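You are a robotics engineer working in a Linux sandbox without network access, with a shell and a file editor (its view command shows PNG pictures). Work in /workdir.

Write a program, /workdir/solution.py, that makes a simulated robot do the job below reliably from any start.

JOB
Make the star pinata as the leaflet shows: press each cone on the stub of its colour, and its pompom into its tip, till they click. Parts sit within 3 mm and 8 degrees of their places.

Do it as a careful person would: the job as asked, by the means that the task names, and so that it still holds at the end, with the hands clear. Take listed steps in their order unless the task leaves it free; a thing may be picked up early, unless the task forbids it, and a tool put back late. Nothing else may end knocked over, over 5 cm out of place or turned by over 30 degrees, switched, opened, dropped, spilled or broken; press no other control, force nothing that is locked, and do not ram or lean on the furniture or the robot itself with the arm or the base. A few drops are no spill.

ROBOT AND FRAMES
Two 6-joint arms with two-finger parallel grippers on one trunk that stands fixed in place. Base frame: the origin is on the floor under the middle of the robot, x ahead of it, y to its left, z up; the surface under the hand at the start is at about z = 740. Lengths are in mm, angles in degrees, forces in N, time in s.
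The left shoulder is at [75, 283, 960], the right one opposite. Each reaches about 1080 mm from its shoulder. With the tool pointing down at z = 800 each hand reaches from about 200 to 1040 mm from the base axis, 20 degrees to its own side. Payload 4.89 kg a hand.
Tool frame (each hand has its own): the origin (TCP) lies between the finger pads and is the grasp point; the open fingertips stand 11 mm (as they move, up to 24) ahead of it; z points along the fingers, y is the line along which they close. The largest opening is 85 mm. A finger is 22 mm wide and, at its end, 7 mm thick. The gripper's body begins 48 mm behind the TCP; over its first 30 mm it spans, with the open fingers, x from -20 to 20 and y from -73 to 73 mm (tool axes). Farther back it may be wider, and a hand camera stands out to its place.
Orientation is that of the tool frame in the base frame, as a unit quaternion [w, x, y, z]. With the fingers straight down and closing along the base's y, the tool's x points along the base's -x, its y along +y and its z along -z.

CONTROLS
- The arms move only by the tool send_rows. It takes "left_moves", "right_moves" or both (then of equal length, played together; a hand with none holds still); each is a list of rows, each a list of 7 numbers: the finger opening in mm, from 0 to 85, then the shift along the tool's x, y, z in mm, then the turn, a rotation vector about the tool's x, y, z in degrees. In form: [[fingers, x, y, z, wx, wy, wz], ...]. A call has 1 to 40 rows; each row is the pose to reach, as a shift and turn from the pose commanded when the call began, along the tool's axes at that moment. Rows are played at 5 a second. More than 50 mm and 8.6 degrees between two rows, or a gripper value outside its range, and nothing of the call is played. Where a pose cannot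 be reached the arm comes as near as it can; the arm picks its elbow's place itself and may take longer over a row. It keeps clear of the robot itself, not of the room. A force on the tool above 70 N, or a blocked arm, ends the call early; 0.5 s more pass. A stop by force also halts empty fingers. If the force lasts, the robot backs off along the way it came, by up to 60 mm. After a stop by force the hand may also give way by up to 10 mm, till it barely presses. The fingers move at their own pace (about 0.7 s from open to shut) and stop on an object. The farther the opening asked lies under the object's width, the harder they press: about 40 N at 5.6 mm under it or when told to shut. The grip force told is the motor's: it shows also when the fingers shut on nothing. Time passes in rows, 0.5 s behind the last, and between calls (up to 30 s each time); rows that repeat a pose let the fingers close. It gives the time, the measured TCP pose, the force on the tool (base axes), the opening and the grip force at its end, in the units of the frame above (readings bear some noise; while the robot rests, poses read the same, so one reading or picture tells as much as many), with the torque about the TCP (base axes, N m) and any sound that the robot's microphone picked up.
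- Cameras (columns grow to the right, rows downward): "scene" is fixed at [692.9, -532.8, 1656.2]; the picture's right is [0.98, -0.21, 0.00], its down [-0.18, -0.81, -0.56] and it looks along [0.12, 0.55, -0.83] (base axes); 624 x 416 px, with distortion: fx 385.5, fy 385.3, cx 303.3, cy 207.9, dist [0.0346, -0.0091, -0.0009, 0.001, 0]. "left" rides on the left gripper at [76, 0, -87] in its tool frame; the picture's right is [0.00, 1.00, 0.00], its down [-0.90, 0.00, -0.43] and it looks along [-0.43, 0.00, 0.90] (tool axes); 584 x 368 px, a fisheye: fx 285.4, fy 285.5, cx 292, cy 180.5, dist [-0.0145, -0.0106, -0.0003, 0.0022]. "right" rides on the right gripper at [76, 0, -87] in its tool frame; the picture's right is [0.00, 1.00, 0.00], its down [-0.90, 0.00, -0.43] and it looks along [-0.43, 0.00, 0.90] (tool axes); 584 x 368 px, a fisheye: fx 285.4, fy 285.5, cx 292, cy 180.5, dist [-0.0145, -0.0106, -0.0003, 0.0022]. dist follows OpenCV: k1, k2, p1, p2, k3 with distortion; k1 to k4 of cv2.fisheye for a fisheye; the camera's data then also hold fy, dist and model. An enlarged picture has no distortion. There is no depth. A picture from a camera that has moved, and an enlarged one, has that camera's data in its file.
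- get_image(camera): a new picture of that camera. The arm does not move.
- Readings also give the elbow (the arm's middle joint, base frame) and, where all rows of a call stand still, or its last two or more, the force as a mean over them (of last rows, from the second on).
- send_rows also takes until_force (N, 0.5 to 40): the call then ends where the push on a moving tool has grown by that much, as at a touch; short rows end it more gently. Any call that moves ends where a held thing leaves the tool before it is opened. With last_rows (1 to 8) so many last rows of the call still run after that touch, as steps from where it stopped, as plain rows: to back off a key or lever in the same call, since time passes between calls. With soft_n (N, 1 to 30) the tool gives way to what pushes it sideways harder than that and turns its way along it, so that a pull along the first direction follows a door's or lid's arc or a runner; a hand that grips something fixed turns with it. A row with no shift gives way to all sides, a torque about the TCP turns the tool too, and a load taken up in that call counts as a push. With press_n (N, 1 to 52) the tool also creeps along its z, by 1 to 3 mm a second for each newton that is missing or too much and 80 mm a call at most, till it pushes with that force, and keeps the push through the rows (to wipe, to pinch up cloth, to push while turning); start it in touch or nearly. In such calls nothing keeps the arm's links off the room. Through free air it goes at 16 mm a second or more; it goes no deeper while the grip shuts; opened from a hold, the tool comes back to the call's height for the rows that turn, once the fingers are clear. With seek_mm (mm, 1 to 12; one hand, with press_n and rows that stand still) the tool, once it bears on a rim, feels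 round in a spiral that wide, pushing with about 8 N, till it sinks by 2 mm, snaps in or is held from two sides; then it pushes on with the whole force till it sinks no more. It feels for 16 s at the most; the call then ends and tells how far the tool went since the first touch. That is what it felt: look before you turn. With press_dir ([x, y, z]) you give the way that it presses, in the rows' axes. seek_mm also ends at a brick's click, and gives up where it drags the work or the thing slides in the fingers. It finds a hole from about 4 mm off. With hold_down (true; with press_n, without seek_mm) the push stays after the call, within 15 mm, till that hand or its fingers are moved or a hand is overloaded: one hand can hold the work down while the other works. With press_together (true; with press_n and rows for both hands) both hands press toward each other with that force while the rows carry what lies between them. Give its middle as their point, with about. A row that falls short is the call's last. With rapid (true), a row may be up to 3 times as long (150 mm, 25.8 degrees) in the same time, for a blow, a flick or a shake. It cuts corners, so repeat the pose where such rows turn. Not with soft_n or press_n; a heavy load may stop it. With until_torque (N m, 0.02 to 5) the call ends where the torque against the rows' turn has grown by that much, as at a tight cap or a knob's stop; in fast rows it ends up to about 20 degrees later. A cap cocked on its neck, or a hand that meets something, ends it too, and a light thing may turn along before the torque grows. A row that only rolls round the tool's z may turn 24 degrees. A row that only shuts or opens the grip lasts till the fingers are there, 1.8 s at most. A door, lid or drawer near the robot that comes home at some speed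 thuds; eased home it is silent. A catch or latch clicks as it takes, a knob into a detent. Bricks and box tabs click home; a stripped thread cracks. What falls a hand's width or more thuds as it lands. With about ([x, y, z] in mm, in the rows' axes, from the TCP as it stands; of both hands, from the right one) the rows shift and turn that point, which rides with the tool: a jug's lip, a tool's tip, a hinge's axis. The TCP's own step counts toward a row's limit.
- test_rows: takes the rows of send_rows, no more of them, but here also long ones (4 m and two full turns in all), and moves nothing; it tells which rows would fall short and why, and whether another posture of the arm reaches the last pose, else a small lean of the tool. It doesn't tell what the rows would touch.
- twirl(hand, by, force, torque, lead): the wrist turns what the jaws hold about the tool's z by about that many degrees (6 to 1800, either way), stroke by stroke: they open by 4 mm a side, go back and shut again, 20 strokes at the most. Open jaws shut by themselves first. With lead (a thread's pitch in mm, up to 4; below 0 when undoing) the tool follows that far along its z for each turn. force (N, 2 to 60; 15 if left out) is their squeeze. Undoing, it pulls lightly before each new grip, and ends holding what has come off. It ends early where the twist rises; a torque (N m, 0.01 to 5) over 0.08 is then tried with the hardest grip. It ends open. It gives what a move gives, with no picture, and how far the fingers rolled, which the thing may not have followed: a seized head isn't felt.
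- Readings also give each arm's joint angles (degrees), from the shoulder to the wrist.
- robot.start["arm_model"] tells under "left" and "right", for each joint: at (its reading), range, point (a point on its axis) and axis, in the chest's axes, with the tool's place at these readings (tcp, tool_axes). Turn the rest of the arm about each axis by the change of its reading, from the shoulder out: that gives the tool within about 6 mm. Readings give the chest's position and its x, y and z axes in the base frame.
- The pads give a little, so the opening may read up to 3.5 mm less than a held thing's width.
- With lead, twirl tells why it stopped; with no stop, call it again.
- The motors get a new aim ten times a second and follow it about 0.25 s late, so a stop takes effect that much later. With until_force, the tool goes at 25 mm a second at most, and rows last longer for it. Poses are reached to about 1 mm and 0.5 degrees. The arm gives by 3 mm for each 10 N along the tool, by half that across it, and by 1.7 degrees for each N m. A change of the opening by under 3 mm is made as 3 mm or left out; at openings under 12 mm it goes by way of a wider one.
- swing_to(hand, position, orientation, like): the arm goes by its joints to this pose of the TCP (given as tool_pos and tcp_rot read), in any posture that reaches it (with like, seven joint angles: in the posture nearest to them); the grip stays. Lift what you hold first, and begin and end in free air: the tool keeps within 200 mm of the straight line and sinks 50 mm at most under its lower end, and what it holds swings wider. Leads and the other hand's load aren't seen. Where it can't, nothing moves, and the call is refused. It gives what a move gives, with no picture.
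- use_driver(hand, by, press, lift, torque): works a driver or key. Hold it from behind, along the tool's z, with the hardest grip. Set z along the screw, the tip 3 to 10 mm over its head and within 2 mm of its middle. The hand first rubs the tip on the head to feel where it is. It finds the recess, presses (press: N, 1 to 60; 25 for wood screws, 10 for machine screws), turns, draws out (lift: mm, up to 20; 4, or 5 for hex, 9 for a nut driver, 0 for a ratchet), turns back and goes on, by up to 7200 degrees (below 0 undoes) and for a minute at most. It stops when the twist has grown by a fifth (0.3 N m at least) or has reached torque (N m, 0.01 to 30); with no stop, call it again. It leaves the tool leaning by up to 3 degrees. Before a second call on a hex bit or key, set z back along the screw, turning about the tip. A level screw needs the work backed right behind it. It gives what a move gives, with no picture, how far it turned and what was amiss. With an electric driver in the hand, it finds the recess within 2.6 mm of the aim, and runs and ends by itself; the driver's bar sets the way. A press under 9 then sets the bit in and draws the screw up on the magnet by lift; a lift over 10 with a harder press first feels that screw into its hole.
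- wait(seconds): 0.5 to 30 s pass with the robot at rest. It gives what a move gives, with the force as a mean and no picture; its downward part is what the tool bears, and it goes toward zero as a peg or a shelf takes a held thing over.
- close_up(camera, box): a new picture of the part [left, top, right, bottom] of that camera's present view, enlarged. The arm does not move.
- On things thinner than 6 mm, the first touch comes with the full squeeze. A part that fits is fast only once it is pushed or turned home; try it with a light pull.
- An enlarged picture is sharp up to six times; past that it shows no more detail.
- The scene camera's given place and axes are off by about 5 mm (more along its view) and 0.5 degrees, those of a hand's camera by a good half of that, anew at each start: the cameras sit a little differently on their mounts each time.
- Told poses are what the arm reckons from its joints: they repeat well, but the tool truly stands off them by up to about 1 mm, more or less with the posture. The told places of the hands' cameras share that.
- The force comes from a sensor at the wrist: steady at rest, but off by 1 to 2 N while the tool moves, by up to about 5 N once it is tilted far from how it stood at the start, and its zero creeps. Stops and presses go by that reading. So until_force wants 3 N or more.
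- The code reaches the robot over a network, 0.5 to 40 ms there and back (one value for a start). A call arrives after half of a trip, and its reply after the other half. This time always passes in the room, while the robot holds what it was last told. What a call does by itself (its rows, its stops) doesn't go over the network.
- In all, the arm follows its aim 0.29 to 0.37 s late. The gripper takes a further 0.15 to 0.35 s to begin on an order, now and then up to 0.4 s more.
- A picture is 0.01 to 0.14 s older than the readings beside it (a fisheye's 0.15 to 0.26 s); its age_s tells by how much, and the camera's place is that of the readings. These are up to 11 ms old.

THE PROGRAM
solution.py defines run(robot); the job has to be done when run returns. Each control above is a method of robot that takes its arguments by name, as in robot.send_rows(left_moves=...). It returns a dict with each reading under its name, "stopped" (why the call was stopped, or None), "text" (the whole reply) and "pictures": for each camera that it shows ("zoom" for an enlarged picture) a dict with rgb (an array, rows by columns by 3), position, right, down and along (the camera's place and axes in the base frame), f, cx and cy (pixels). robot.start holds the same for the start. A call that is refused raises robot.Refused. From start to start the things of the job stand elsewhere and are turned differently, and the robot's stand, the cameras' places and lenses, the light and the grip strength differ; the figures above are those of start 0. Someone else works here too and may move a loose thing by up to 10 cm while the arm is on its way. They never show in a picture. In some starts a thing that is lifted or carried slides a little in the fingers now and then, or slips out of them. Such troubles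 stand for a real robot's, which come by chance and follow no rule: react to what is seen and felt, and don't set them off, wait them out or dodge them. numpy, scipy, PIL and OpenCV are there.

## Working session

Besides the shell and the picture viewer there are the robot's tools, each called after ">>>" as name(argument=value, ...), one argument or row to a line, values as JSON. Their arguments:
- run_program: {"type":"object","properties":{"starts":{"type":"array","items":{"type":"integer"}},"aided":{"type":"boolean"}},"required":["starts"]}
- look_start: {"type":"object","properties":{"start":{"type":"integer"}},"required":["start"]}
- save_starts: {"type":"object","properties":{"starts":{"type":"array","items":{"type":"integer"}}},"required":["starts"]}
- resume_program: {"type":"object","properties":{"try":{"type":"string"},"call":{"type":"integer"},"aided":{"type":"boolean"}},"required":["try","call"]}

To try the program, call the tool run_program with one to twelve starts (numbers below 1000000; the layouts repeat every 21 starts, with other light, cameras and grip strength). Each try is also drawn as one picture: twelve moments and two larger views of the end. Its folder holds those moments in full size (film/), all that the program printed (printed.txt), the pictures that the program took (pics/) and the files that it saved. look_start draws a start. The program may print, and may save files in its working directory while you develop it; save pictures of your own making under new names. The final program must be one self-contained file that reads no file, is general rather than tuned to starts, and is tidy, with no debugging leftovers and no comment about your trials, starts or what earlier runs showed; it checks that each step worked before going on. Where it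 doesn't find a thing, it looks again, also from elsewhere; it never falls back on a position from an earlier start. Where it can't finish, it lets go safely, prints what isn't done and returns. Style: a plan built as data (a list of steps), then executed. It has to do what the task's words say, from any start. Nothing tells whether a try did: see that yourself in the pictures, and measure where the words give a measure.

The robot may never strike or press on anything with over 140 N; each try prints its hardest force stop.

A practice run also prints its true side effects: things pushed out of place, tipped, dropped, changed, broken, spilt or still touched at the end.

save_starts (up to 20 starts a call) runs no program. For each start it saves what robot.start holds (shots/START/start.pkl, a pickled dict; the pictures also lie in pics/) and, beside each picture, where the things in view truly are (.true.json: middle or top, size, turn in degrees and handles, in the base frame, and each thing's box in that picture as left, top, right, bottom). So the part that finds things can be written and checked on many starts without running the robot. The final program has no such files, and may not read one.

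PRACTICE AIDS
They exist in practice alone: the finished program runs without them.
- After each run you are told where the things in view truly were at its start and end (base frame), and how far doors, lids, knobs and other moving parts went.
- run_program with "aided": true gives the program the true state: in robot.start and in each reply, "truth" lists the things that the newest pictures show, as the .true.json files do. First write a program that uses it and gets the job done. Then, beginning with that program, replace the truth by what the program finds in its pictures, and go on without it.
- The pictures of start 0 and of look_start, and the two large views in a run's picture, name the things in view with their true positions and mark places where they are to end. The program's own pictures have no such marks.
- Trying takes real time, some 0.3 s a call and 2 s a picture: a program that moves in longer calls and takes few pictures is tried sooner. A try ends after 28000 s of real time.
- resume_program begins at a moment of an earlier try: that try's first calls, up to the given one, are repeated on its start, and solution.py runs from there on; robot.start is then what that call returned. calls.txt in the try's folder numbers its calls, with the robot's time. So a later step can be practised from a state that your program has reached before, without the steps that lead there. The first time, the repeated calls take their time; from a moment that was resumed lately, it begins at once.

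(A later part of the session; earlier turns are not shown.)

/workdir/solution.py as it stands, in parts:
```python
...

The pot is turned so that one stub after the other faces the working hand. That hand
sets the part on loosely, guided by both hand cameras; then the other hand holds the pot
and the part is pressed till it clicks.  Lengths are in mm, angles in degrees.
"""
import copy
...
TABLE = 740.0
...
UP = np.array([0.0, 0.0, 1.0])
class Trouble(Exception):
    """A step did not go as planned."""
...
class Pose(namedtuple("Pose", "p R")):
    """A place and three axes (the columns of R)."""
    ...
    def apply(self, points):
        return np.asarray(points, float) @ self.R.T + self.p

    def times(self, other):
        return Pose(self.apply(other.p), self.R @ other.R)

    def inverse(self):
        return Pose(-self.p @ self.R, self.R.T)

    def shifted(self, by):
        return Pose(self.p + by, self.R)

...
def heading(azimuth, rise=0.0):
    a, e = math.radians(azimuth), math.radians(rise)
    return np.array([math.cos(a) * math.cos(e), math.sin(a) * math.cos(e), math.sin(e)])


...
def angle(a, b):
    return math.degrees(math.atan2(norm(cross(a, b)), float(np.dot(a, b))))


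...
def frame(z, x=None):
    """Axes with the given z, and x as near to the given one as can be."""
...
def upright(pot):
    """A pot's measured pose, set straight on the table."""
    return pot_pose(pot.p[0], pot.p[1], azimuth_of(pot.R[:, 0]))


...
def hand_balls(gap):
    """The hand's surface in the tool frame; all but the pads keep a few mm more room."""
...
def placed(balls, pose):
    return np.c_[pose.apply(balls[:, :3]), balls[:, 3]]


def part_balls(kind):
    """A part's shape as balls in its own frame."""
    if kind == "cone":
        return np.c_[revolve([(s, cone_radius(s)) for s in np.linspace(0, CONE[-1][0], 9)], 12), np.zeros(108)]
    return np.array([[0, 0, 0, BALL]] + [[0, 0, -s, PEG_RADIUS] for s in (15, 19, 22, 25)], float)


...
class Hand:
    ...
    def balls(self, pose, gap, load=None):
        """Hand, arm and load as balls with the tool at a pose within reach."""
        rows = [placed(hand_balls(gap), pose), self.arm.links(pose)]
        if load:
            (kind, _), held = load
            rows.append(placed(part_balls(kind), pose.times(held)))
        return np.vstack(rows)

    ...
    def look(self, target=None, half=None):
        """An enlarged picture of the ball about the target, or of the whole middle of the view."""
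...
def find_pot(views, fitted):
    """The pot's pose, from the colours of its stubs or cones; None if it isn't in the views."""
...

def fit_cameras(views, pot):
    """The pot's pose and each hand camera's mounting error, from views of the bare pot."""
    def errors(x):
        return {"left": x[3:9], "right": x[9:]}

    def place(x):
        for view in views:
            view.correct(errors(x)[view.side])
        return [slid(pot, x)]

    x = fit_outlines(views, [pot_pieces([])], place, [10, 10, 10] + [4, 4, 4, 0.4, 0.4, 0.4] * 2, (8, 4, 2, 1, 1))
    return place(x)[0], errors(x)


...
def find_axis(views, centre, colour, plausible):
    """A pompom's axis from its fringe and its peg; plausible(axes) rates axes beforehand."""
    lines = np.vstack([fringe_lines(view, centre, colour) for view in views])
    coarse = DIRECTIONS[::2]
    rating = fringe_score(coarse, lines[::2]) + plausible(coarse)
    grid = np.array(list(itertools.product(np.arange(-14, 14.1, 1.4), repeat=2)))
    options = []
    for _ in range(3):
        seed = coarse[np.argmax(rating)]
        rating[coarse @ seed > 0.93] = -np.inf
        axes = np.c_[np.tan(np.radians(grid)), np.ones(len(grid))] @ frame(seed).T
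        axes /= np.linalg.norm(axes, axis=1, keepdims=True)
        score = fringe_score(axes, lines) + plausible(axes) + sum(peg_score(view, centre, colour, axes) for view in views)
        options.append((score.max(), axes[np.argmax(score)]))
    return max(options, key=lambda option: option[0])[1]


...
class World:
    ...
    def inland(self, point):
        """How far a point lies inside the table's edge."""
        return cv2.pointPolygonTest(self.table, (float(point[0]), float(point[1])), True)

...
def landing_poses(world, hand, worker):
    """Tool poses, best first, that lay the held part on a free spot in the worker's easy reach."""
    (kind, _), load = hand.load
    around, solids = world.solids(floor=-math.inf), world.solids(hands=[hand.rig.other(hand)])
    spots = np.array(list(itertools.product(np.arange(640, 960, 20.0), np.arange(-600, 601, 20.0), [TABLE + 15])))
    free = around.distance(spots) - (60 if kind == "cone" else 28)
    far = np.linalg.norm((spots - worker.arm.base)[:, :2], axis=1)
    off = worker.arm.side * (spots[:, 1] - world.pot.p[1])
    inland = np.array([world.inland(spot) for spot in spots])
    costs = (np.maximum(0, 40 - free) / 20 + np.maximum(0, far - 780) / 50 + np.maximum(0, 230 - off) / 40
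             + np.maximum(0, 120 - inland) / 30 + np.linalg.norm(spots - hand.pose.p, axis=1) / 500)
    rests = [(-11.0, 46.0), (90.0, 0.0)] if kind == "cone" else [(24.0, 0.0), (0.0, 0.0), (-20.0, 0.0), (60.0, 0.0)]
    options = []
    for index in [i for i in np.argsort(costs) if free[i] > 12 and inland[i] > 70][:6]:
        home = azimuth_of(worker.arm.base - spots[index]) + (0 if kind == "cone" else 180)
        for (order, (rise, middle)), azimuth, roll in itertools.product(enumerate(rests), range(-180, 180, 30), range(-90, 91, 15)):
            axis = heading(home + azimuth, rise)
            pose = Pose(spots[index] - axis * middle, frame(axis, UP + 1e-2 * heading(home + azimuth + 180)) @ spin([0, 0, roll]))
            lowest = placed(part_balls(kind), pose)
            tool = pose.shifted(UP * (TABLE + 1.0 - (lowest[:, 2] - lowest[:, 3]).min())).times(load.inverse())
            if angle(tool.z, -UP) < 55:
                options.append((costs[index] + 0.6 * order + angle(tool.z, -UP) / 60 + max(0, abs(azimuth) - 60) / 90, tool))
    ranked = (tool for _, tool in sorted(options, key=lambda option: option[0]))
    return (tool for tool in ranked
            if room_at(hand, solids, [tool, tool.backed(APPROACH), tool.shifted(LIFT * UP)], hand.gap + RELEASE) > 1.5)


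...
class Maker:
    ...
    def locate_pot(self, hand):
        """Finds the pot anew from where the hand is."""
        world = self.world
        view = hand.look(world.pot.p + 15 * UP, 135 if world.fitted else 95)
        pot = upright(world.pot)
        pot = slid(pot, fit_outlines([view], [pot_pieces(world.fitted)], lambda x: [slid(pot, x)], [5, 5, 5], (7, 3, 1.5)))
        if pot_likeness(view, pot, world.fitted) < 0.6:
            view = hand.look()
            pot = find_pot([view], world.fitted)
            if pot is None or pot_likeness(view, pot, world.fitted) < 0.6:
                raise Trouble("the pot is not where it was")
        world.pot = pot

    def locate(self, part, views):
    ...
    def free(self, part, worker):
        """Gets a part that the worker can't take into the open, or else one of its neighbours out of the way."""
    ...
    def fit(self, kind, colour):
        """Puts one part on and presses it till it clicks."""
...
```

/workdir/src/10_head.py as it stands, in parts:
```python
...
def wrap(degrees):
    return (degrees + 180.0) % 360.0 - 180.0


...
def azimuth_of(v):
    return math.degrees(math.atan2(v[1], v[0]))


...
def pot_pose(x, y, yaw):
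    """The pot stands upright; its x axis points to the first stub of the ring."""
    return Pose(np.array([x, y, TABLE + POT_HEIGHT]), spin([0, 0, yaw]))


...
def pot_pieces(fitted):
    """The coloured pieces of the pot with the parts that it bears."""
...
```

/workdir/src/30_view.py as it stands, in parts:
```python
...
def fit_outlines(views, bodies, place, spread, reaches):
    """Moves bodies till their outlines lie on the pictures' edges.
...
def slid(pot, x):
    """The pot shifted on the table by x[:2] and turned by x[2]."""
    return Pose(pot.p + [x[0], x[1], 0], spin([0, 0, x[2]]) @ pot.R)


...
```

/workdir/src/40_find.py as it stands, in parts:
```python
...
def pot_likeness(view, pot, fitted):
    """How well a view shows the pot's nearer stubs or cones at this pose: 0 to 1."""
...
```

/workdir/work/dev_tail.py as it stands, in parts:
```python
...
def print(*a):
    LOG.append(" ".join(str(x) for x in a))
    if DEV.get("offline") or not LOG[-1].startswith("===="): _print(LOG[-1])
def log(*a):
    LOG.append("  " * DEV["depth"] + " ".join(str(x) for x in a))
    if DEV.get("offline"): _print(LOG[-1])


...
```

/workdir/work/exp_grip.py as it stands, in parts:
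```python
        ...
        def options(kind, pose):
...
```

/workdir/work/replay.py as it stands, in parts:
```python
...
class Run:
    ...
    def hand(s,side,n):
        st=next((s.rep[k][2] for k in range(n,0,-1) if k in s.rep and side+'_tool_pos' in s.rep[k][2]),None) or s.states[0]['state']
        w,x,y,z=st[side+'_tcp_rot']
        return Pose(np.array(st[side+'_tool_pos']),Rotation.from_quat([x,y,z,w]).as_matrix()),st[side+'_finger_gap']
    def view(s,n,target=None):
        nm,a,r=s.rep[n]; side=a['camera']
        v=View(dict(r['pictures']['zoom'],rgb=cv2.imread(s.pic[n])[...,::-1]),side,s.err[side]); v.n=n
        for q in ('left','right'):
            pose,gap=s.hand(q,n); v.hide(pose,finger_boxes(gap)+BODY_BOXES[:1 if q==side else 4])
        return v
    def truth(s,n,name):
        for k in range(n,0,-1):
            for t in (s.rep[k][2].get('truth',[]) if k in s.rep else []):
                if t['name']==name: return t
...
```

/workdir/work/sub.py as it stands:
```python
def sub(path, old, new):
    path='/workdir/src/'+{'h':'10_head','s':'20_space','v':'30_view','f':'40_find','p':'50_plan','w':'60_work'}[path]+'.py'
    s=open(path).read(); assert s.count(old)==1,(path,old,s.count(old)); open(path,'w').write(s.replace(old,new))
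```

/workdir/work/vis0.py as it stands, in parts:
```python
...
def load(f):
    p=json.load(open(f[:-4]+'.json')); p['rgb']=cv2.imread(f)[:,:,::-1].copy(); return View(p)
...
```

```bash
cd /workdir; sed -n 301,600p src/60_work.py; cat work/dev_tail.py; cat build.sh
```

```text
        world, views, grasp = self.world, [], None
        for _ in range(6):
            pose = world.loose[part]
            if grasp and not self.go(hand, grasp.tool.backed(APPROACH), grasp.opening, settle=2):
                world.failed.append(grasp.tool)
                grasp = None
            if not grasp:
                wishes = [wish for wish in finding_wishes(part[0], pose, hand.arm)
                          if all(angle(wish[1], view.camera.p - pose.p) > 25 for view in views)]
                if not self.view_from(hand, middle_of(part, pose), wishes):
                    return None
            before, views = grasp, self.look_for(part, hand, views)
            grasp = choose_grasp(world, part, world.loose[part], hand, to_set, steady=bool(before)) if views else None
            if len(views) > 1:
                if grasp is None:
                    return None
                ready = grasp.tool.backed(APPROACH)
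                if norm(ready.p - hand.pose.p) < 30 and norm(spin_of(ready.R.T @ hand.pose.R)) < 25:
                    self.travel(hand, ready, grasp.opening, settle=0)
                    return grasp
        raise Trouble(f"the views of {name_of(part)} do not agree")

    def take(self, part, hand, grasp):
        """Goes in, shuts the fingers on the part and lifts it."""
        world, ready = self.world, hand.pose
        hand.move(grasp.tool, step=5.0, until_force=5)
        if norm(hand.pose.p - grasp.tool.p) < 2.5:
            load = load_pose(hand.pose, world.loose[part])
            width = pinched_width(part[0], load)
            hand.set_gap(width - SQUEEZE[part[0]])
            if hand.firm_up() and abs(hand.gap - width) < 4.5:
                hand.load = (part, load)
                del world.loose[part]
                hand.move(*lifting_path(world, hand), step=14.0, settle=0)
                return self.check_load(hand)
            hand.set_gap(max(grasp.opening, hand.gap + 6))
        world.failed.append(grasp.tool)
        hand.move(ready, step=15.0)
        raise Trouble(f"the fingers did not get round {name_of(part)}")

    def check_load(self, hand):
        """Makes sure that the hand still has its load."""
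        if not hand.firm_up():
            part, hand.load = hand.load[0], None
            raise Trouble(f"{name_of(part)} slipped out of the fingers")

    def release(self, hand):
        """Lets go of the load and backs off; gives the pose at which it was left."""
        pose, hand.load = hand.pose.times(hand.load[1]), None
        hand.set_gap(hand.gap + RELEASE + 1)
        hand.move(hand.pose.backed(APPROACH), step=14.0, settle=0)
        return pose

    def put_down(self, hand, worker):
        """Lays the held part on a free spot where the worker can take it well."""
        world, part = self.world, hand.load[0]
        for tool in itertools.islice(landing_poses(world, hand, worker), 6):
            if self.go(hand, tool.shifted(25 * UP)):
                self.check_load(hand)
                hand.move(tool.shifted(-5 * UP), step=3.0, settle=0, until_force=4)
                world.loose[part] = self.release(hand)
                return
        raise Trouble(f"there is no place to put {name_of(part)} down")

    def fetch(self, part, hand):
        """Takes the part so that it can be set on; one that lies badly is first laid elsewhere."""
        for _ in range(4):
            grasp = self.approach(part, hand, to_set=True)
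            if grasp:
                self.take(part, hand, grasp)
                if grasp.direct:
                    return
                self.put_down(hand, hand)
            else:
                self.free(part, hand)
                self.present(part, hand)
        raise Trouble(f"{name_of(part)} can't be taken well")

    def free(self, part, worker):
        """Gets a part that the worker can't take into the open, or else one of its neighbours out of the way."""
        world, helper = self.world, self.rig.other(worker)

        def apart(other):
            return norm(middle_of(other, world.loose[other]) - middle_of(part, world.loose[part]))

        near = [other for other in sorted(world.loose, key=apart) if apart(other) < 130]
        for other, hand in itertools.product(near[:4], (worker, helper)):
            if choose_grasp(world, other, world.loose[other], hand):
                self.park(self.rig.other(hand))
                grasp = self.approach(other, hand, to_set=False)
                if grasp:
                    self.take(other, hand, grasp)
                    return self.put_down(hand, worker)
        self.spot = None
        raise Trouble(f"{name_of(part)} is out of the fingers' reach")

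    def watch(self, hand, seated):
        """Takes the other hand to a new sight of the held part's joint, clear of this hand's ways; gives its place."""
        helper, joint = self.rig.other(hand), self.world.joint(hand.load[0])
        if not self.view_from(helper, joint, watching_wishes(self.world, hand, self.sights), [seated, seated.backed(APPROACH)]):
            raise Trouble("there is no place to watch from")
        self.sights.append(helper.pose.times(helper.mount).p - joint)
        return helper.pose.p

    def line_up(self, part, hand):
        """Brings the held part before its joint, correcting by both cameras; gives the tool's pose for its seat."""
        world, helper, kind = self.world, self.rig.other(hand), part[0]
        lead, near, tolerance = (0.0, STANDOFF, 3.0) if kind == "cone" else (-PEG_END, 5.0, 1.0)
        aligned, lookout = False, None
        for again in (False,) + (True,) * 6:
            setting = setting_pose(world, part, hand.load[1], hand, hand.gap, 0.0 if again else 1.0, hand.pose if again else None)
            if setting is None:
                raise Trouble(f"{name_of(part)} lies badly in the fingers")
            seated = setting[1]
            goal = seated.shifted(world.seat(part).z * (OVERLAP[kind] + (near if again else STANDOFF)))
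            if aligned and norm(spin_of(goal.R.T @ hand.pose.R)) < 8:
                hand.move(goal, step=4.0, turn=3.0)
                return seated
            if not helper.keeps_off(helper.pose, [goal, seated]):
                self.park(helper)
            self.travel(hand, goal, settle=2)
            self.check_load(hand)
            if not again or norm(helper.pose.p - lookout) > 5:
                lookout = self.watch(hand, seated)
            if not self.measure(hand):
                self.locate_pot(helper)
                lookout = self.watch(hand, seated)
                if not self.measure(hand):
                    raise Trouble(f"{name_of(part)} is not seen before its joint")
            beside, out, lean = misfit(hand.pose.times(hand.load[1]), world.seat(part), lead)
            aligned = beside < tolerance and lean < 4 and abs(out - OVERLAP[kind] - near) < 4
        raise Trouble(f"{name_of(part)} does not line up")

    def set_on(self, part, hand):
        """Slides the held part on, presses it till it clicks, and only then lets go of it."""
        self.sights = []
        for _ in range(3):
            seated = self.line_up(part, hand)
            before, clicks = hand.pose, self.rig.clicks
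            hand.move(seated, step=2.5, until_force=5)
            out = self.way_left(hand)
            if self.rig.clicks == clicks and out < 6:
                self.press(part, hand, out)
            if self.rig.clicks > clicks:
                self.world.fitted.append(part)
                self.release(hand)
                return
            hand.move(before, step=4.0)
        raise Trouble(f"{name_of(part)} does not click")

    def press(self, part, hand, out):
        """Pushes the held part, which is so far out, till it clicks; the other hand pushes on the far side of the pot."""
        rig, helper = self.rig, self.rig.other(hand)
        axis = self.world.seat(part).z
        ways = {hand: -axis}
        if part[1] != TOP:
            tool = backing_pose(self.world, part, helper, hand)
            if tool is None or not self.get_to(helper, tool.backed(8), 0.0, settle=0):
                return
            helper.move(tool.backed(-1), step=2.0, until_force=3)
            ways[helper] = tool.z
        clicks, start, rest = rig.clicks, hand.pose.p, {each: each.force for each in ways}

        def push_with(force, most):
            lacking = {each: force - (rest[each] - each.force) @ way for each, way in ways.items()}
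            rig.nudge({each: way * min(lacking[each] * GIVE, most) for each, way in ways.items()})

        for force in PUSHES:
            push_with(force, 3.5)
            if rig.clicks > clicks or (start - hand.pose.p) @ axis > out + 4:
                break
        push_with(0, 0)
        if helper in ways:
            helper.move(helper.pose.backed(CLEAR), step=20.0, settle=0)

    def check(self, part, hand):
        """Makes sure by eye that a part that has clicked sits at its place."""
        world, (kind, colour) = self.world, part
        for again in (False, True):
            middle = middle_of(part, world.seat(part))
            if again and not self.view_from(hand, middle, finding_wishes(kind, world.seat(part), hand.arm)):
                break
            view = hand.look(middle, 110 if kind == "cone" else 60)
            others = [each for each in world.fitted if each != part]
            pot = align([view], part, world.seat(part), upright(world.pot), others)
            pose, pot = fit_joint([view], part, pot.times(stub_pose(colour, SEAT[kind])), pot, others)
            seat = pot.times(stub_pose(colour, SEAT[kind]))
            aside = norm(cross(pose.p - seat.p, unit(view.camera.p - seat.p)))  # one picture tells little of depth
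            seen = (likeness([view], part_pieces(*part), pose) or 0) > 0.55
            if seen and aside < 3 and (kind == "pompom" or angle(pose.z, seat.z) < 8):
                world.pot = upright(pot)
                return
        if not seen:
            world.fitted.remove(part)
        raise Trouble(f"{name_of(part)} is not seen at its place")

    def fit(self, kind, colour):
        """Puts one part on and presses it till it clicks."""
        world, part = self.world, (kind, colour)
        if part not in world.fitted + list(world.loose):
            raise Trouble(f"{name_of(part)} is not in sight")
        hand = self.hands[bool(world.loose.get(part, world.pot).p[1] < world.pot.p[1])]
        if part not in world.fitted:
            self.present(part, hand)
            self.fetch(part, hand)
            self.set_on(part, hand)
        self.check(part, hand)

    def inspect(self):
        """Looks once more at the finished star."""
        world, missing = self.world, set(PARTS)
        for hand in self.hands:
            self.park(self.rig.other(hand))
            home = azimuth_of(hand.arm.base - world.pot.p)
            wishes = [(abs(rise - 62) / 20 + distance / 200, heading(home, rise), distance) for rise in (62, 50) for distance in (400, 340)]
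            if self.view_from(hand, world.pot.p + 40 * UP, wishes, rolls=(0,)):
                self.locate_pot(hand)
                view = hand.look(world.pot.p + 40 * UP, 200)
                missing -= {part for part in PARTS if (likeness([view], part_pieces(*part), world.seat(part)) or 0) > 0.3}
        if missing:
            raise Trouble(" and ".join(map(name_of, sorted(missing))) + " can't be seen on the star")

    # -------------------------------------------------------------- after trouble

    def clear_hands(self):
        """Leaves both hands empty and out of the way."""
        for hand in self.hands:
            if hand.load and not hand.grips:
                hand.load = None
            if hand.load:
                self.park(self.rig.other(hand))
                self.put_down(hand, hand)
        for hand in sorted(self.hands, key=lambda hand: hand is self.holder):
            try:
                self.park(hand)
            except Trouble:  # with no clear way known, the hand feels its way back and up
                hand.move(hand.pose.backed(40), hand.pose.backed(40).shifted(40 * UP), step=5.0, until_force=6)
                self.park(hand)

    def recover(self):
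        self.clear_hands()
        self.survey()


def carry_out(maker, step):
    """Tries a step, after trouble again with a fresh look; tells whether it worked."""
    name, *arguments = step
    for attempt in range(ATTEMPTS):
        try:
            if attempt:
                maker.recover()
            getattr(maker, name)(*arguments)
            return True
        except Trouble as trouble:
            print(f"{' '.join(step)}: {trouble}")
    return False


def run(robot):
    maker = Maker(robot)
    left = list(itertools.dropwhile(lambda step: carry_out(maker, step), PLAN))
    try:
        maker.clear_hands()
    except Trouble as trouble:
        print(f"The hands are not clear: {trouble}")
    print("Not done: " + ", ".join(" ".join(step) for step in left) if left else "The star pinata is finished.")


# ================================================================== development wrapper (not part of the program)
import base64, pickle, time, traceback, zlib
np.set_printoptions(precision=1, suppress=True, linewidth=200)
DEV = dict(n=0, depth=0, replies=[], notes=[], truth={}, maker=None)
RESUME = None
STEPS = None


def plain(x):
    if isinstance(x, Pose): return ("__pose", x.p, x.R)
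    if isinstance(x, dict): return {k: plain(v) for k, v in x.items()}
    if isinstance(x, (list, tuple)): return type(x)(plain(v) for v in x) if type(x) in (list, tuple) else [plain(v) for v in x]
    return x


def unplain(x):
    if isinstance(x, tuple) and len(x) == 3 and isinstance(x[0], str) and x[0] == "__pose": return Pose(x[1], x[2])
    if isinstance(x, dict): return {k: unplain(v) for k, v in x.items()}
    if type(x) in (list, tuple): return type(x)(unplain(v) for v in x)
    return x


def snapshot(m):
    return plain(dict(world=dict(vars(m.world)), holder=m.holder and m.holder.side, clicks=m.rig.clicks,
                      maker={k: v for k, v in vars(m).items() if k not in ("rig", "world", "hands", "overview", "holder")},
                      state={k: v for k, v in m.rig.state.items() if k not in ("pictures", "truth", "text")},
                      hands={h.side: dict({k: v for k, v in vars(h).items() if k not in ("rig", "arm", "lens")},
                                          lens=dict(h.lens, rgb=h.lens["rgb"].shape)) for h in m.hands}))


def restore(robot, snap):
    snap = unplain(snap)
    for side, h in snap["hands"].items():
        h["lens"]["rgb"] = np.zeros(h["lens"]["rgb"], np.uint8)

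    class Proxy:
        start = dict(snap["state"], pictures={s: h["lens"] for s, h in snap["hands"].items()})
        def __getattr__(self, name): return getattr(robot, name)
    m = Maker(Proxy())
    vars(m.world).update(snap["world"]); vars(m).update(snap["maker"]); m.rig.clicks = snap["clicks"]
    for side, h in snap["hands"].items(): vars(m.rig.hands[side]).update(h)
    m.holder = snap["holder"] and m.rig.hands[snap["holder"]]
    return m


_print, LOG = print, []
def print(*a):
    LOG.append(" ".join(str(x) for x in a))
    if DEV.get("offline") or not LOG[-1].startswith("===="): _print(LOG[-1])
def log(*a):
    LOG.append("  " * DEV["depth"] + " ".join(str(x) for x in a))
    if DEV.get("offline"): _print(LOG[-1])


def brief(x):
    if isinstance(x, Grasp): return f"Grasp(cost {x.cost:.1f} {brief(x.tool)} open {x.opening:.0f} direct {x.direct})"
    if isinstance(x, Pose): return f"<{x.p} z az {azimuth_of(x.z):.1f} tilt {angle(x.z, UP):.1f} x az {azimuth_of(x.R[:, 0]):.1f}>"
    if isinstance(x, Hand): return x.side
    if isinstance(x, View): return f"view{getattr(x, 'n', '')}"
    if isinstance(x, (list, tuple)): return "(" + ", ".join(brief(v) for v in x[:4]) + (", ..." if len(x) > 4 else "") + ")"
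    if isinstance(x, (float, np.floating)): return f"{x:.2f}"
    return str(x)


_call = Rig.call
def call(self, name, **a):
    r = _call(self, name, **a)
    DEV["n"] += 1
    DEV["replies"].append((DEV["n"], name, a, {k: ({c: {q: w for q, w in p.items() if q != "rgb"} for c, p in v.items()} if k == "pictures" else v) for k, v in r.items()}))
    for t in r.get("truth", []): DEV["truth"][t["name"]] = (DEV["n"], t)
    if name == "send_rows":
      for side in [q for q in ("left", "right") if q + "_moves" in a]:
        rows = a[side + "_moves"]
        opts = {k: v for k, v in a.items() if not k.endswith("_moves") and k != "press_dir"}
        notes = [l for l in r["text"].splitlines() if not l.startswith(("clock", "left_", "right_", "chest", "left joints", "right joints"))]
        log(f"#{DEV['n']} t{r['clock']:.0f} {side[0].upper()} {len(rows)} rows {opts or ''} -> {np.array(r[side + '_tool_pos'])} F{np.array(r[side + '_force'])} gap {r[side + '_finger_gap']}/{r[side + '_gripper_force']:.0f} of {rows[-1][0]:.1f}", *[n[:150] for n in notes])
    else:
        log(f"#{DEV['n']} {name} {a.get('camera', '')}")
    return r
Rig.call = call

_init = View.__init__
def init(self, *a):
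    _init(self, *a); self.n = DEV["n"]
View.__init__ = init


def truth_of(name):
    n, t = DEV["truth"].get(name, (None, None))
    return "" if t is None else f"[truth #{n} {np.array(t['centre'])} tilt {t['tilt']} yaw {t['yaw']}]"


def traced(f, after=None, quiet=False):
    def g(*a, **k):
        if not quiet: log(f.__name__, *[brief(x) for x in a if not isinstance(x, Maker)]); DEV["depth"] += 1
        t = time.process_time()
        try: r = f(*a, **k)
        finally: DEV["depth"] -= not quiet
        if after: log("=", f.__name__, after(r, *a), f"({time.process_time() - t:.1f}s)")
        return r
    g.__name__ = f.__name__
    return g


def pot_line(r, m, *a):
    return f"{m.world.pot.p} yaw {wrap(azimuth_of(m.world.pot.R[:, 0]) - 120):.1f} " + truth_of("papered pinata pot")


def part_line(part, pose):
    return f"{part[1]} {part[0]} mid {pose.p + pose.z * (45.9 if part[0] == 'cone' else -7)} az {azimuth_of(pose.z):.0f} tilt {angle(pose.z, UP):.0f} " + truth_of(f"{part[1]} {part[0]}")


for _n in ("survey", "station", "present", "fetch", "take", "put_down", "free", "set_on", "press", "check", "watch", "hold", "recover", "inspect"):
    setattr(Maker, _n, traced(getattr(Maker, _n)))
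Maker.calibrate = traced(Maker.calibrate, lambda r, m: " ".join(str(h.mount_error * [1, 1, 1, 10, 10, 10]) for h in m.hands))
Maker.notice = traced(Maker.notice, lambda r, m: "no pot" if not r else pot_line(r, m) + "".join("\n        " + part_line(*i) for i in m.world.loose.items())
                      + "".join(f"\n        {k} board {brief(b)} " + truth_of(k + " board") for k, b in m.world.boards.items())
                      + f"\n        leaflet {m.world.leaflet and brief(m.world.leaflet[0])}", True)
Maker.locate_pot = traced(Maker.locate_pot, pot_line, True)
Maker.locate = traced(Maker.locate, lambda r, m, part, views: f"{len(r)}/{len(views)} views " + part_line(part, m.world.loose[part])
                      + " like " + brief([likeness([v], rough_pieces(*part), m.world.loose[part]) for v in views]), True)
_measure = Maker.measure
def measure(m, hand):
    part, pose = hand.load[0], hand.pose.times(hand.load[1]); t = time.process_time()
    DEV["notes"].append(("measure", DEV["n"] + 1, plain(dict(load=hand.load, pot=m.world.pot, fitted=list(m.world.fitted)))))
    ok = _measure(m, hand); r = hand.pose.times(hand.load[1])
    log("= measure", "unseen" if not ok else f"seat {m.world.seat(part).inverse().apply(r.p)} lean {angle(r.z, m.world.seat(part).z):.1f}"
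        + (f" peg {m.world.seat(part).inverse().apply(r.p - PEG_END * r.z)}" if part[0] == "pompom" else "")
        + f" moved {r.p - pose.p} {angle(r.z, pose.z):.1f} | " + part_line(part, r) + " | pot " + pot_line(r, m), f"({time.process_time() - t:.1f}s)")
    return ok
Maker.measure = measure
Maker.way_left = traced(Maker.way_left, lambda r, m, hand: f"{r:.1f} pot " + pot_line(r, m), True)
_call2 = Rig.call
def call2(self, name, **a):
    m = DEV["maker"]
    if m and name == "send_rows":
        DEV["notes"].append(("world", DEV["n"] + 1, plain(dict(pot=m.world.pot, fitted=list(m.world.fitted), loose=dict(m.world.loose),
                             loads={h.side: h.load for h in m.hands}))))
    return _call2(self, name, **a)
Rig.call = call2
pot_likeness = traced(pot_likeness, lambda r, *a: brief(r), True)
choose_grasp = traced(choose_grasp, lambda r, w, part, pose, *a: brief(r) + ("" if r is None else " load " + brief(load_pose(r.tool, pose))), True)
_route = find_route
def find_route(*a):
    t = time.process_time(); r = _route(*a); t = time.process_time() - t
    if r is None or t > 1: log("= find_route", r and len(r), f"({t:.1f}s)")
    return r

_carry_out = carry_out
def carry_out(maker, step):
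    index = PLAN.index(step)
    print(f"==== step {index} {step} after call {DEV['n']} wall {time.strftime('%H:%M:%S')}")
    if not DEV.get("offline"):
        pickle.dump(dict(snapshot(maker), n=DEV["n"], index=index), open(f"state_{index:02d}.pkl", "wb"))
    return _carry_out(maker, step)


_run = run
def run(robot):
    global Maker
    first = 0
    if RESUME:
        snap = pickle.loads(zlib.decompress(base64.b64decode(RESUME)))
        maker, first, DEV["n"] = restore(robot, snap), snap["index"], snap["n"]
    else:
        maker = Maker(robot)
        for t in robot.start.get("truth", []): DEV["truth"][t["name"]] = (0, t)
    DEV["maker"] = maker
    try:
        if "experiment" in globals():
            maker.rig.state.update({k: v for k, v in robot.start.items() if k != "pictures"})
            return experiment(maker)
        steps = PLAN[first:] if STEPS is None else [PLAN[i] for i in STEPS]
        left = list(itertools.dropwhile(lambda step: carry_out(maker, step), steps))
        if not DEV.get("offline"):
            index = PLAN.index(steps[-1]) + 1
            pickle.dump(dict(snapshot(maker), n=DEV["n"], index=index), open(f"state_{index:02d}.pkl", "wb"))
        if STEPS is None: maker.clear_hands()
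        print("LEFT", left)
    except Exception:
        print(traceback.format_exc())
    finally:
        if not DEV.get("offline"): open("log.txt", "w").write("\n".join(LOG) + "\n"); pickle.dump(DEV["replies"], open("replies.pkl", "wb")); pickle.dump(DEV["notes"], open("notes.pkl", "wb"))


_fit_joint = fit_joint
def fit_joint(views, part, pose, pot, fitted):
    r = _fit_joint(views, part, pose, pot, fitted)
    if len(views) == 1: log("= fit_joint", brief(misfit(r[0], r[1].times(stub_pose(part[1], SEAT[part[0]])))), "pot moved", r[1].p - pot.p)
    log("  like", brief([likeness([v], part_pieces(*part), r[0]) for v in views]), "taker",
        brief([likeness([v], [Piece(stub_pose(part[1], SEAT["cone"]).apply(TAKER[part[0]]), part[1])], r[1]) for v in views]))
    return r
#!/bin/bash
# build.sh            -> final solution.py
# build.sh dev [state.pkl|-] [steps python list] [attempts] -> with logging / resume
cd /workdir; cat src/*.py > solution.py
if [ "$1" = dev ]; then
  cat work/dev_tail.py >> solution.py
  if [ -n "$2" ] && [ "$2" != - ]; then python -c "
import sys,base64,zlib,pickle
b=open('$2','rb').read(); print('RESUME = %r'%base64.b64encode(zlib.compress(b))); print('resume at call',pickle.loads(b)['n'],file=sys.stderr)" >> solution.py; fi
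  [ -n "$3" ] && [ "$3" != - ] && echo "STEPS = $3" >> solution.py
  [ -n "$4" ] && echo "ATTEMPTS = $4" >> solution.py
fi
python -m pyflakes solution.py 2>/dev/null; python -c "compile(open('/workdir/solution.py').read(),'s','exec')"; wc -l solution.py
```

```bash
cd /workdir; cat work/replay.py; cat work/sub.py; cat work/f.sh; ls runs | tail -30; work/f.sh 032 14 505 530 | cut -c1-220
```

```text
exec(open('/workdir/work/lib.py').read())
import os
def unplain(x):
    if isinstance(x, tuple) and len(x) == 3 and isinstance(x[0], str) and x[0] == "__pose": return Pose(x[1], x[2])
    if isinstance(x, dict): return {k: unplain(v) for k, v in x.items()}
    if type(x) in (list, tuple): return type(x)(unplain(v) for v in x)
    return x
class Run:
    def __init__(s,name):
        s.dir=f'/workdir/runs/{name}'
        s.rep={n:(nm,a,r) for n,nm,a,r in pickle.load(open(s.dir+'/replies.pkl','rb'))}
        s.pic=dict(zip([n for n in sorted(s.rep) if s.rep[n][0]=='close_up'][::-1],sorted(glob.glob(s.dir+'/pics/*_zoom.png'),key=lambda f:int(os.path.basename(f).split('_')[0]))[::-1]))
        s.states=[unplain(pickle.load(open(f,'rb'))) for f in sorted(glob.glob(s.dir+'/state_*.pkl'))]
        s.err={k:h['mount_error'] for k,h in s.states[-1]['hands'].items()}
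        s.notes=unplain(pickle.load(open(s.dir+'/notes.pkl','rb'))) if os.path.exists(s.dir+'/notes.pkl') else []
    def hand(s,side,n):
        st=next((s.rep[k][2] for k in range(n,0,-1) if k in s.rep and side+'_tool_pos' in s.rep[k][2]),None) or s.states[0]['state']
        w,x,y,z=st[side+'_tcp_rot']
        return Pose(np.array(st[side+'_tool_pos']),Rotation.from_quat([x,y,z,w]).as_matrix()),st[side+'_finger_gap']
    def view(s,n,target=None):
        nm,a,r=s.rep[n]; side=a['camera']
        v=View(dict(r['pictures']['zoom'],rgb=cv2.imread(s.pic[n])[...,::-1]),side,s.err[side]); v.n=n
        for q in ('left','right'):
            pose,gap=s.hand(q,n); v.hide(pose,finger_boxes(gap)+BODY_BOXES[:1 if q==side else 4])
        return v
    def truth(s,n,name):
        for k in range(n,0,-1):
            for t in (s.rep[k][2].get('truth',[]) if k in s.rep else []):
                if t['name']==name: return t
    def state(s,n): return [x for x in s.states if x['n']<n][-1]
def show_edges(v,pieces,reach=1.2):
    im=draw(v,[p.points for p in pieces if not p.seam])
    for i in range(len(pieces)):
        h=v.edges(pieces,i,reach)
        if h:
            for e in h[4]: cv2.circle(im,tuple(np.round(e).astype(int)),2,(0,0,255),-1)
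    return im

def offline(R,n):
    """A Maker with the state of the step that holds call n and the hands as at call n."""
    snap=copy.deepcopy(R.state(n)); state=dict(snap['state'])
    for k in sorted(R.rep):
        if snap['n']<k<=n: state.update({q:v for q,v in R.rep[k][2].items() if q not in('pictures','truth','text')})
    for h in snap['hands'].values(): h['lens']['rgb']=np.zeros(h['lens']['rgb'],np.uint8)
    class P:
        start=dict(snap['state'],pictures={s:h['lens'] for s,h in snap['hands'].items()}); Refused=RuntimeError
    m=Maker(P()); vars(m.world).update(snap['world']); vars(m).update(snap['maker'])
    for side,h in snap['hands'].items(): vars(m.rig.hands[side]).update(h)
    m.rig.state.update(state)
    t=R.truth(n,'papered pinata pot')
    if t: m.world.pot=pot_pose(t['centre'][0],t['centre'][1],t['yaw']+120)
    return m
def sub(path, old, new):
    path='/workdir/src/'+{'h':'10_head','s':'20_space','v':'30_view','f':'40_find','p':'50_plan','w':'60_work'}[path]+'.py'
    s=open(path).read(); assert s.count(old)==1,(path,old,s.count(old)); open(path,'w').write(s.replace(old,new))
#!/bin/bash
# f.sh run start from to : lines of a log
sed -n "$3,$4p" runs/$1_start$2/log.txt | grep -v "close_up\|pot_likeness\|^        [a-z]* [a-z]* \(mid\|<\)\|^        leaflet" | sed 's/; the commanded pose.*//; s/stopped in row \([0-9]*\) ([a-z]* hand): the force on the tool changed by as much as was asked/TOUCH \1/' | cut -c1-${W:-250}
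027_start0
028_start0
029_start0
030_start1
030_start4
030_start7
031_start1
031_start10
031_start11
031_start12
031_start2
031_start3
031_start4
031_start5
031_start6
031_start7
031_start8
031_start9
032_start0
032_start1
032_start13
032_start14
032_start15
032_start16
032_start17
032_start18
032_start3
032_start4
032_start6
032_start7
    like (0.44, 0.85) taker (0.90, 0.95)
    like (0.44, 0.85) taker (0.90, 0.95)
  = measure unseen (1.3s)
  = locate_pot [756.2  -4.8 829.3] yaw -140.9 [truth #266 [756.  -6. 812.] tilt 0 yaw -140.0] (0.2s)
  watch left <[748.8   3.7 926.6] z az -50.6 tilt 95.2 x az 132.0>
    #267 t537 R 15 rows  -> [ 762.6 -146.8  972.7] F[-0.9  1.9  0.4] gap 80.0/0 of 80.0
    like (0.53, 0.87) taker (0.91, 0.89)
    like (0.53, 0.87) taker (0.91, 0.89)
  = measure seat [ 1.   1.7 32.1] lean 1.2 moved [1.2 0.8 0.2] 1.3 | yellow cone mid [757.5  -5.8 964.9] az -100 tilt 1 [truth #269 [757.  -5. 965.] tilt 0 yaw 45.0] | pot [756.   -5.8 828.8] yaw -140.6 [truth #269 [756.
  #270 t539 L 2 rows  -> [748.7   2.8 956.9] F[-0.5  3.3  1.5] gap 40.1/13 of 35.3
  #271 t543 L 14 rows {'until_force': 5} -> [748.2   3.4 928.1] F[-0.6  3.1  2.5] gap 40.1/13 of 35.3 TOUCH 14
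    like (0.57, 0.85) taker (0.54, 0.64)
  = way_left 1.9 pot [755.8  -5.7 829.1] yaw -140.6 [truth #273 [756.  -6. 812.] tilt 0 yaw -140.0] (0.7s)
  press (cone, yellow) left 1.87
    #274 t544 L 2 rows  -> [748.1   3.3 927.8] F[-0.3  3.2  8.1] gap 40.1/13 of 35.3
    #275 t546 L 2 rows  -> [748.    3.3 927.3] F[-0.3  3.7 16.4] gap 40.1/13 of 35.3
    #276 t547 L 2 rows  -> [748.2   3.1 926.2] F[ 1.5  2.6 19.7] gap 40.1/13 of 35.3 heard: snap
    #277 t548 L 3 rows  -> [748.4   3.  926.3] F[-0.1  3.3  6. ] gap 40.1/13 of 35.3
```

```bash
cd /workdir; grep -n "locate_pot" runs/032_start*/log.txt | python3 -c "
import sys,re
rows=[]
for l in sys.stdin:
    m=re.search(r'runs/(\S+)/log.txt:(\d+):.*locate_pot \[\s*(\S+)\s+(\S+)\s+\S+\] yaw (\S+) \[truth #(\d+) \[\s*(\S+)\s+(\S+)\s+\S+\] tilt \S+ yaw (\S+)\]',l)
    if m:
        g=m.groups(); dy=(float(g[4])-float(g[8])+180)%360-180; d=((float(g[2])-float(g[6]))**2+(float(g[3])-float(g[7]))**2)**.5
        rows.append((abs(dy),d,g[0],g[1],g[5]))
print(len(rows))
for r in sorted(rows)[::-1][:14]: print(r)
print()
for r in sorted(rows,key=lambda r:-r[1])[:8]: print(r)
"; cat work/lib.py | head -30
```

```text
367
(7.5, 0.7999999999999545, '032_start14', '948', '515')
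(0.9000000000000057, 1.2165525060596516, '032_start14', '512', '266')
(0.8000000000000114, 1.7464249196573176, '032_start16', '261', '129')
(0.8000000000000114, 0.5385164807134672, '032_start16', '89', '33')
(0.8000000000000114, 0.39999999999997726, '032_start16', '860', '460')
(0.8000000000000114, 0.20000000000004547, '032_start16', '866', '464')
(0.8000000000000114, 0.09999999999999964, '032_start16', '720', '380')
(0.6999999999999886, 1.0295630140986987, '032_start16', '396', '206')
(0.6999999999999886, 0.9999999999999645, '032_start0', '82', '28')
(0.6999999999999886, 0.5830951894845285, '032_start0', '904', '493')
(0.6999999999999886, 0.14142135623732532, '032_start16', '726', '384')
(0.5999999999999943, 1.7492855684535784, '032_start16', '332', '170')
(0.5999999999999943, 1.5556349186104166, '032_start4', '1000', '549')
(0.5999999999999943, 1.5132745950421616, '032_start16', '203', '97')

(0.30000000000001137, 4.1, '032_start13', '339', '173')
(0.4000000000000057, 2.3194827009485954, '032_start15', '868', '463')
(0.19999999999998863, 2.308679276122994, '032_start15', '793', '421')
(0.4000000000000057, 2.308679276122994, '032_start15', '1019', '548')
(0.19999999999998863, 2.0, '032_start15', '649', '339')
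(0.09999999999999432, 1.9235384061671121, '032_start15', '943', '505')
(0.19999999999998863, 1.9026297590440222, '032_start15', '583', '306')
(0.4000000000000057, 1.843908891458562, '032_start7', '462', '245')
import pickle,sys,time,glob
_src=''.join(open(f).read() for f in sorted(glob.glob('/workdir/src/*.py')))
exec(compile(_src,'solution','exec'))
D=pickle.load(open('/workdir/runs/011_start0/data.pkl','rb'))
ERR={'left':np.zeros(6),'right':np.zeros(6)}
def mk(s):
    v=View(s['pic'],s['side'],ERR[s['side']])
    for side,(pose,gap) in s['poses'].items():
        v.hide(Pose(*pose),finger_boxes(gap)+BODY_BOXES[:1 if side==s['side'] else 4])
    return v
def draw(v,bodies,col=(255,255,255)):
    im=(v.rgb[...,::-1]*255).astype(np.uint8).copy()
    im[v.hidden>0]//=2
    for pts in bodies:
        h=cv2.convexHull(np.clip(v.project(pts),-1e4,1e4).astype(np.float32))
        cv2.polylines(im,[np.round(h*8).astype(np.int32)],True,col,1,cv2.LINE_AA,3)
    return im
def sheet(ims,cols,name='/workdir/work/t.png',size=None):
    if size: ims=[cv2.resize(i,(size,size),interpolation=cv2.INTER_AREA) for i in ims]
    ims=list(ims)
    while len(ims)%cols: ims.append(np.zeros_like(ims[0]))
    cv2.imwrite(name,np.vstack([np.hstack(ims[i:i+cols]) for i in range(0,len(ims),cols)]))
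np.set_printoptions(precision=2,suppress=True,linewidth=170)
import json
def truth(s):
    T={}
    for c in ['scene','left','right']:
        for t in json.load(open(f'/workdir/shots/{s}/pics/000_{c}.true.json'))['things']: T[t['name']]=t
    return T
def start_views(s):
```

```bash
cd /workdir; sed -n 940,950p runs/032_start14/log.txt | cut -c1-200; grep -h -B1 "= locate_pot" runs/032_start*/log.txt | grep pot_likeness | awk '{print $3}' | sort | uniq -c | head -40
cat > work/t41.py <<'E'
exec(open('/workdir/work/replay.py').read())
R=Run('032_start14')
for n in (515,):
    v=R.view(n); t=R.truth(n,'papered pinata pot'); fitted=[x for k,m,x in R.notes if k=='world' and m<=n][-1]['fitted']
    for off in (0,4,7.5,-7.5,12,-12,16):
        out=[]
        for seed in (0,-8,8):
            pot=pot_pose(t['centre'][0],t['centre'][1],t['yaw']+120+off+seed)
            p=slid(pot, fit_outlines([v], [pot_pieces(fitted)], lambda x: [slid(pot, x)], [5, 5, 5], (7, 3, 1.5)))
            out.append((round(wrap(azimuth_of(p.R[:,0])-120-t['yaw']),1),round(pot_likeness(v,p,fitted),2)))
        print(off,out)
E
python work/t41.py
```

```text
    #511 close_up left
    = pot_likeness 0.92 (0.0s)
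    = locate_pot [751.5  56.3 829.3] yaw 16.3 [truth #511 [752.  56. 812.] tilt 0 yaw 16.0] (0.2s)
    #512 t1054 L 16 rows {'until_force': 7} -> [751.   56.3 937.9] F[0.4 0.  0.5] gap 58.3/0 of 57.7
    #513 t1056 L 2 rows  -> [751.   56.3 938.1] F[0.6 0.3 0.9] gap 39.1/14 of 34.7
  #514 t1060 L 13 rows  -> [750.8  56.  938.5] F[1.  0.  3.6] gap 38.0/10 of 34.7
  #515 close_up left
  = pot_likeness 0.63 (0.0s)
  = locate_pot [750.2  56.  829.3] yaw 78.5 [truth #515 [751.  56. 812.] tilt 0 yaw 71.0] (0.2s)
  #516 t1061 L 2 rows  -> [750.9  56.1 937.6] F[1.  0.  0.5] gap 58.0/0 of 57.7
  #517 t1063 L 5 rows  -> [ 750.9   56.  1007.4] F[0.9 0.1 0.1] gap 58.0/0 of 57.7
      1 0.63
      1 0.86
      3 0.88
      3 0.89
      8 0.90
     26 0.91
     48 0.92
     58 0.93
     79 0.94
     83 0.95
     50 0.96
      7 0.97
0 [(-0.5, 0.93), (-0.5, 0.93), (7.5, 0.63)]
4 [(-0.5, 0.93), (-0.5, 0.93), (9.7, 0.59)]
7.5 [(-0.5, 0.93), (-0.5, 0.93), (16.4, 0.5)]
-7.5 [(-0.5, 0.93), (-9.4, 0.61), (-0.5, 0.93)]
12 [(9.7, 0.59), (-0.5, 0.93), (18.3, 0.48)]
-12 [(-5.3, 0.72), (-12.1, 0.56), (-0.5, 0.93)]
16 [(17.0, 0.49), (7.5, 0.63), (21.4, 0.46)]
```

```bash
cd /workdir; cat > /tmp/e1.py <<'E'
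exec(open('work/sub.py').read())
sub('h','''The pot is turned so that one stub after the other faces the working hand. That hand
sets the part on loosely, guided by both hand cameras; then the other hand holds the pot
and the part is pressed till it clicks.  Lengths are in mm, angles in degrees.
''','''For each part, the hand on its side is the worker and the other one the helper. The helper
turns the pot by its top till the part's joint faces the worker. The worker takes the part,
lines it up under both hands' cameras and slides it on. Then the helper backs the pot at the
opposite spike, and both push till the part clicks.  Lengths are in mm, angles in degrees.
''')
sub('f','''def fit_cameras(views, pot):''','''def refit_pot(view, pot, fitted):
    """How like the pot a view is at the best pose near the given one, and that pose."""
    fits = []
    for turn in (0, -8, 8):
        start = slid(upright(pot), [0, 0, turn])
        pose = slid(start, fit_outlines([view], [pot_pieces(fitted)], lambda x: [slid(start, x)], [5, 5, 5], (7, 3, 1.5)))
        fits.append((pot_likeness(view, pose, fitted), pose))
        if fits[-1][0] > 0.85:
            break
    return max(fits, key=lambda fit: fit[0])


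def fit_cameras(views, pot):''')
sub('w','''        view = hand.look(world.pot.p + 15 * UP, 135 if world.fitted else 95)
        pot = upright(world.pot)
        pot = slid(pot, fit_outlines([view], [pot_pieces(world.fitted)], lambda x: [slid(pot, x)], [5, 5, 5], (7, 3, 1.5)))
        if pot_likeness(view, pot, world.fitted) < 0.6:
            view = hand.look()
            pot = find_pot([view], world.fitted)
            if pot is None or pot_likeness(view, pot, world.fitted) < 0.6:
                raise Trouble("the pot is not where it was")
        world.pot = pot
''','''        score, pot = refit_pot(hand.look(world.pot.p + 15 * UP, 135 if world.fitted else 95), world.pot, world.fitted)
        if score < 0.75:
            view = hand.look()
            found = find_pot([view], world.fitted)
            if found and pot_likeness(view, found, world.fitted) > max(score, 0.6):
                pot = found
            elif score < 0.6:
                raise Trouble("the pot is not where it was")
        world.pot = pot
''')
sub('p','''    options = []
    for index in [i for i in np.argsort(costs) if free[i] > 12 and inland[i] > 70][:6]:
''','''    options = []

    def lowered(pose, balls, gap):
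        return pose.shifted(UP * (TABLE + gap - (pose.apply(balls[:, :3])[:, 2] - balls[:, 3]).min()))

    for index in [i for i in np.argsort(costs) if free[i] > 12 and inland[i] > 70][:6]:
''')
sub('p','''            lowest = placed(part_balls(kind), pose)
            tool = pose.shifted(UP * (TABLE + 1.0 - (lowest[:, 2] - lowest[:, 3]).min())).times(load.inverse())
            if angle(tool.z, -UP) < 55:
                options.append((costs[index] + 0.6 * order + angle(tool.z, -UP) / 60 + max(0, abs(azimuth) - 60) / 90, tool))
''','''            tool = lowered(pose, part_balls(kind), 1.0).times(load.inverse())
            if angle(tool.z, -UP) < 55:
                options.append((costs[index] + 0.6 * order + angle(tool.z, -UP) / 60 + max(0, abs(azimuth) - 60) / 90, tool))
        for azimuth in range(0, 360, 45):  # if nothing else will do, the fingers point straight down
            tool = Pose(spots[index], frame(-UP, heading(azimuth)))
            options.append((costs[index] + 9, lowered(tool, np.vstack([hand_balls(0), placed(part_balls(kind), load)]), 2.5)))
''')
sub('w','''        except Trouble as trouble:
            print(f"{' '.join(step)}: {trouble}")
''','''        except Exception as trouble:  # whatever went wrong, the hands have yet to be cleared
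            print(f"{' '.join(step)}: {trouble}")
''')
E
python /tmp/e1.py && ./build.sh && cat > work/unused.py <<'E'
import ast,re,collections
s=open('/workdir/solution.py').read(); t=ast.parse(s)
names=[]
for n in ast.walk(t):
    if isinstance(n,(ast.FunctionDef,ast.ClassDef)): names.append(n.name)
for n in t.body:
    if isinstance(n,ast.Assign):
        for x in ast.walk(n.targets[0]):
            if isinstance(x,ast.Name): names.append(x.id)
for n in ast.walk(t):
    if isinstance(n,ast.Attribute) and isinstance(n.ctx,ast.Store): names.append(n.attr)
for n in sorted(set(names)):
    c=len(re.findall(r'\b'+n+r'\b',s))
    if c<2: print('unused',n)
for f in ast.walk(t):
    if isinstance(f,ast.FunctionDef):
        loads={x.id for x in ast.walk(f) if isinstance(x,ast.Name) and isinstance(x.ctx,ast.Load)}
        st={x.id for x in ast.walk(f) if isinstance(x,ast.Name) and isinstance(x.ctx,ast.Store)}|{a.arg for a in f.args.args}
        for n in st-loads-{'_','self'}: print('unused local',f.name,n)
print('longest',sorted(map(len,s.splitlines()))[-5:], sum(len(l)>130 for l in s.splitlines()))
E
python work/unused.py
```

```text
2135 solution.py
unused board_corners
longest [132, 134, 137, 137, 140] 8
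```

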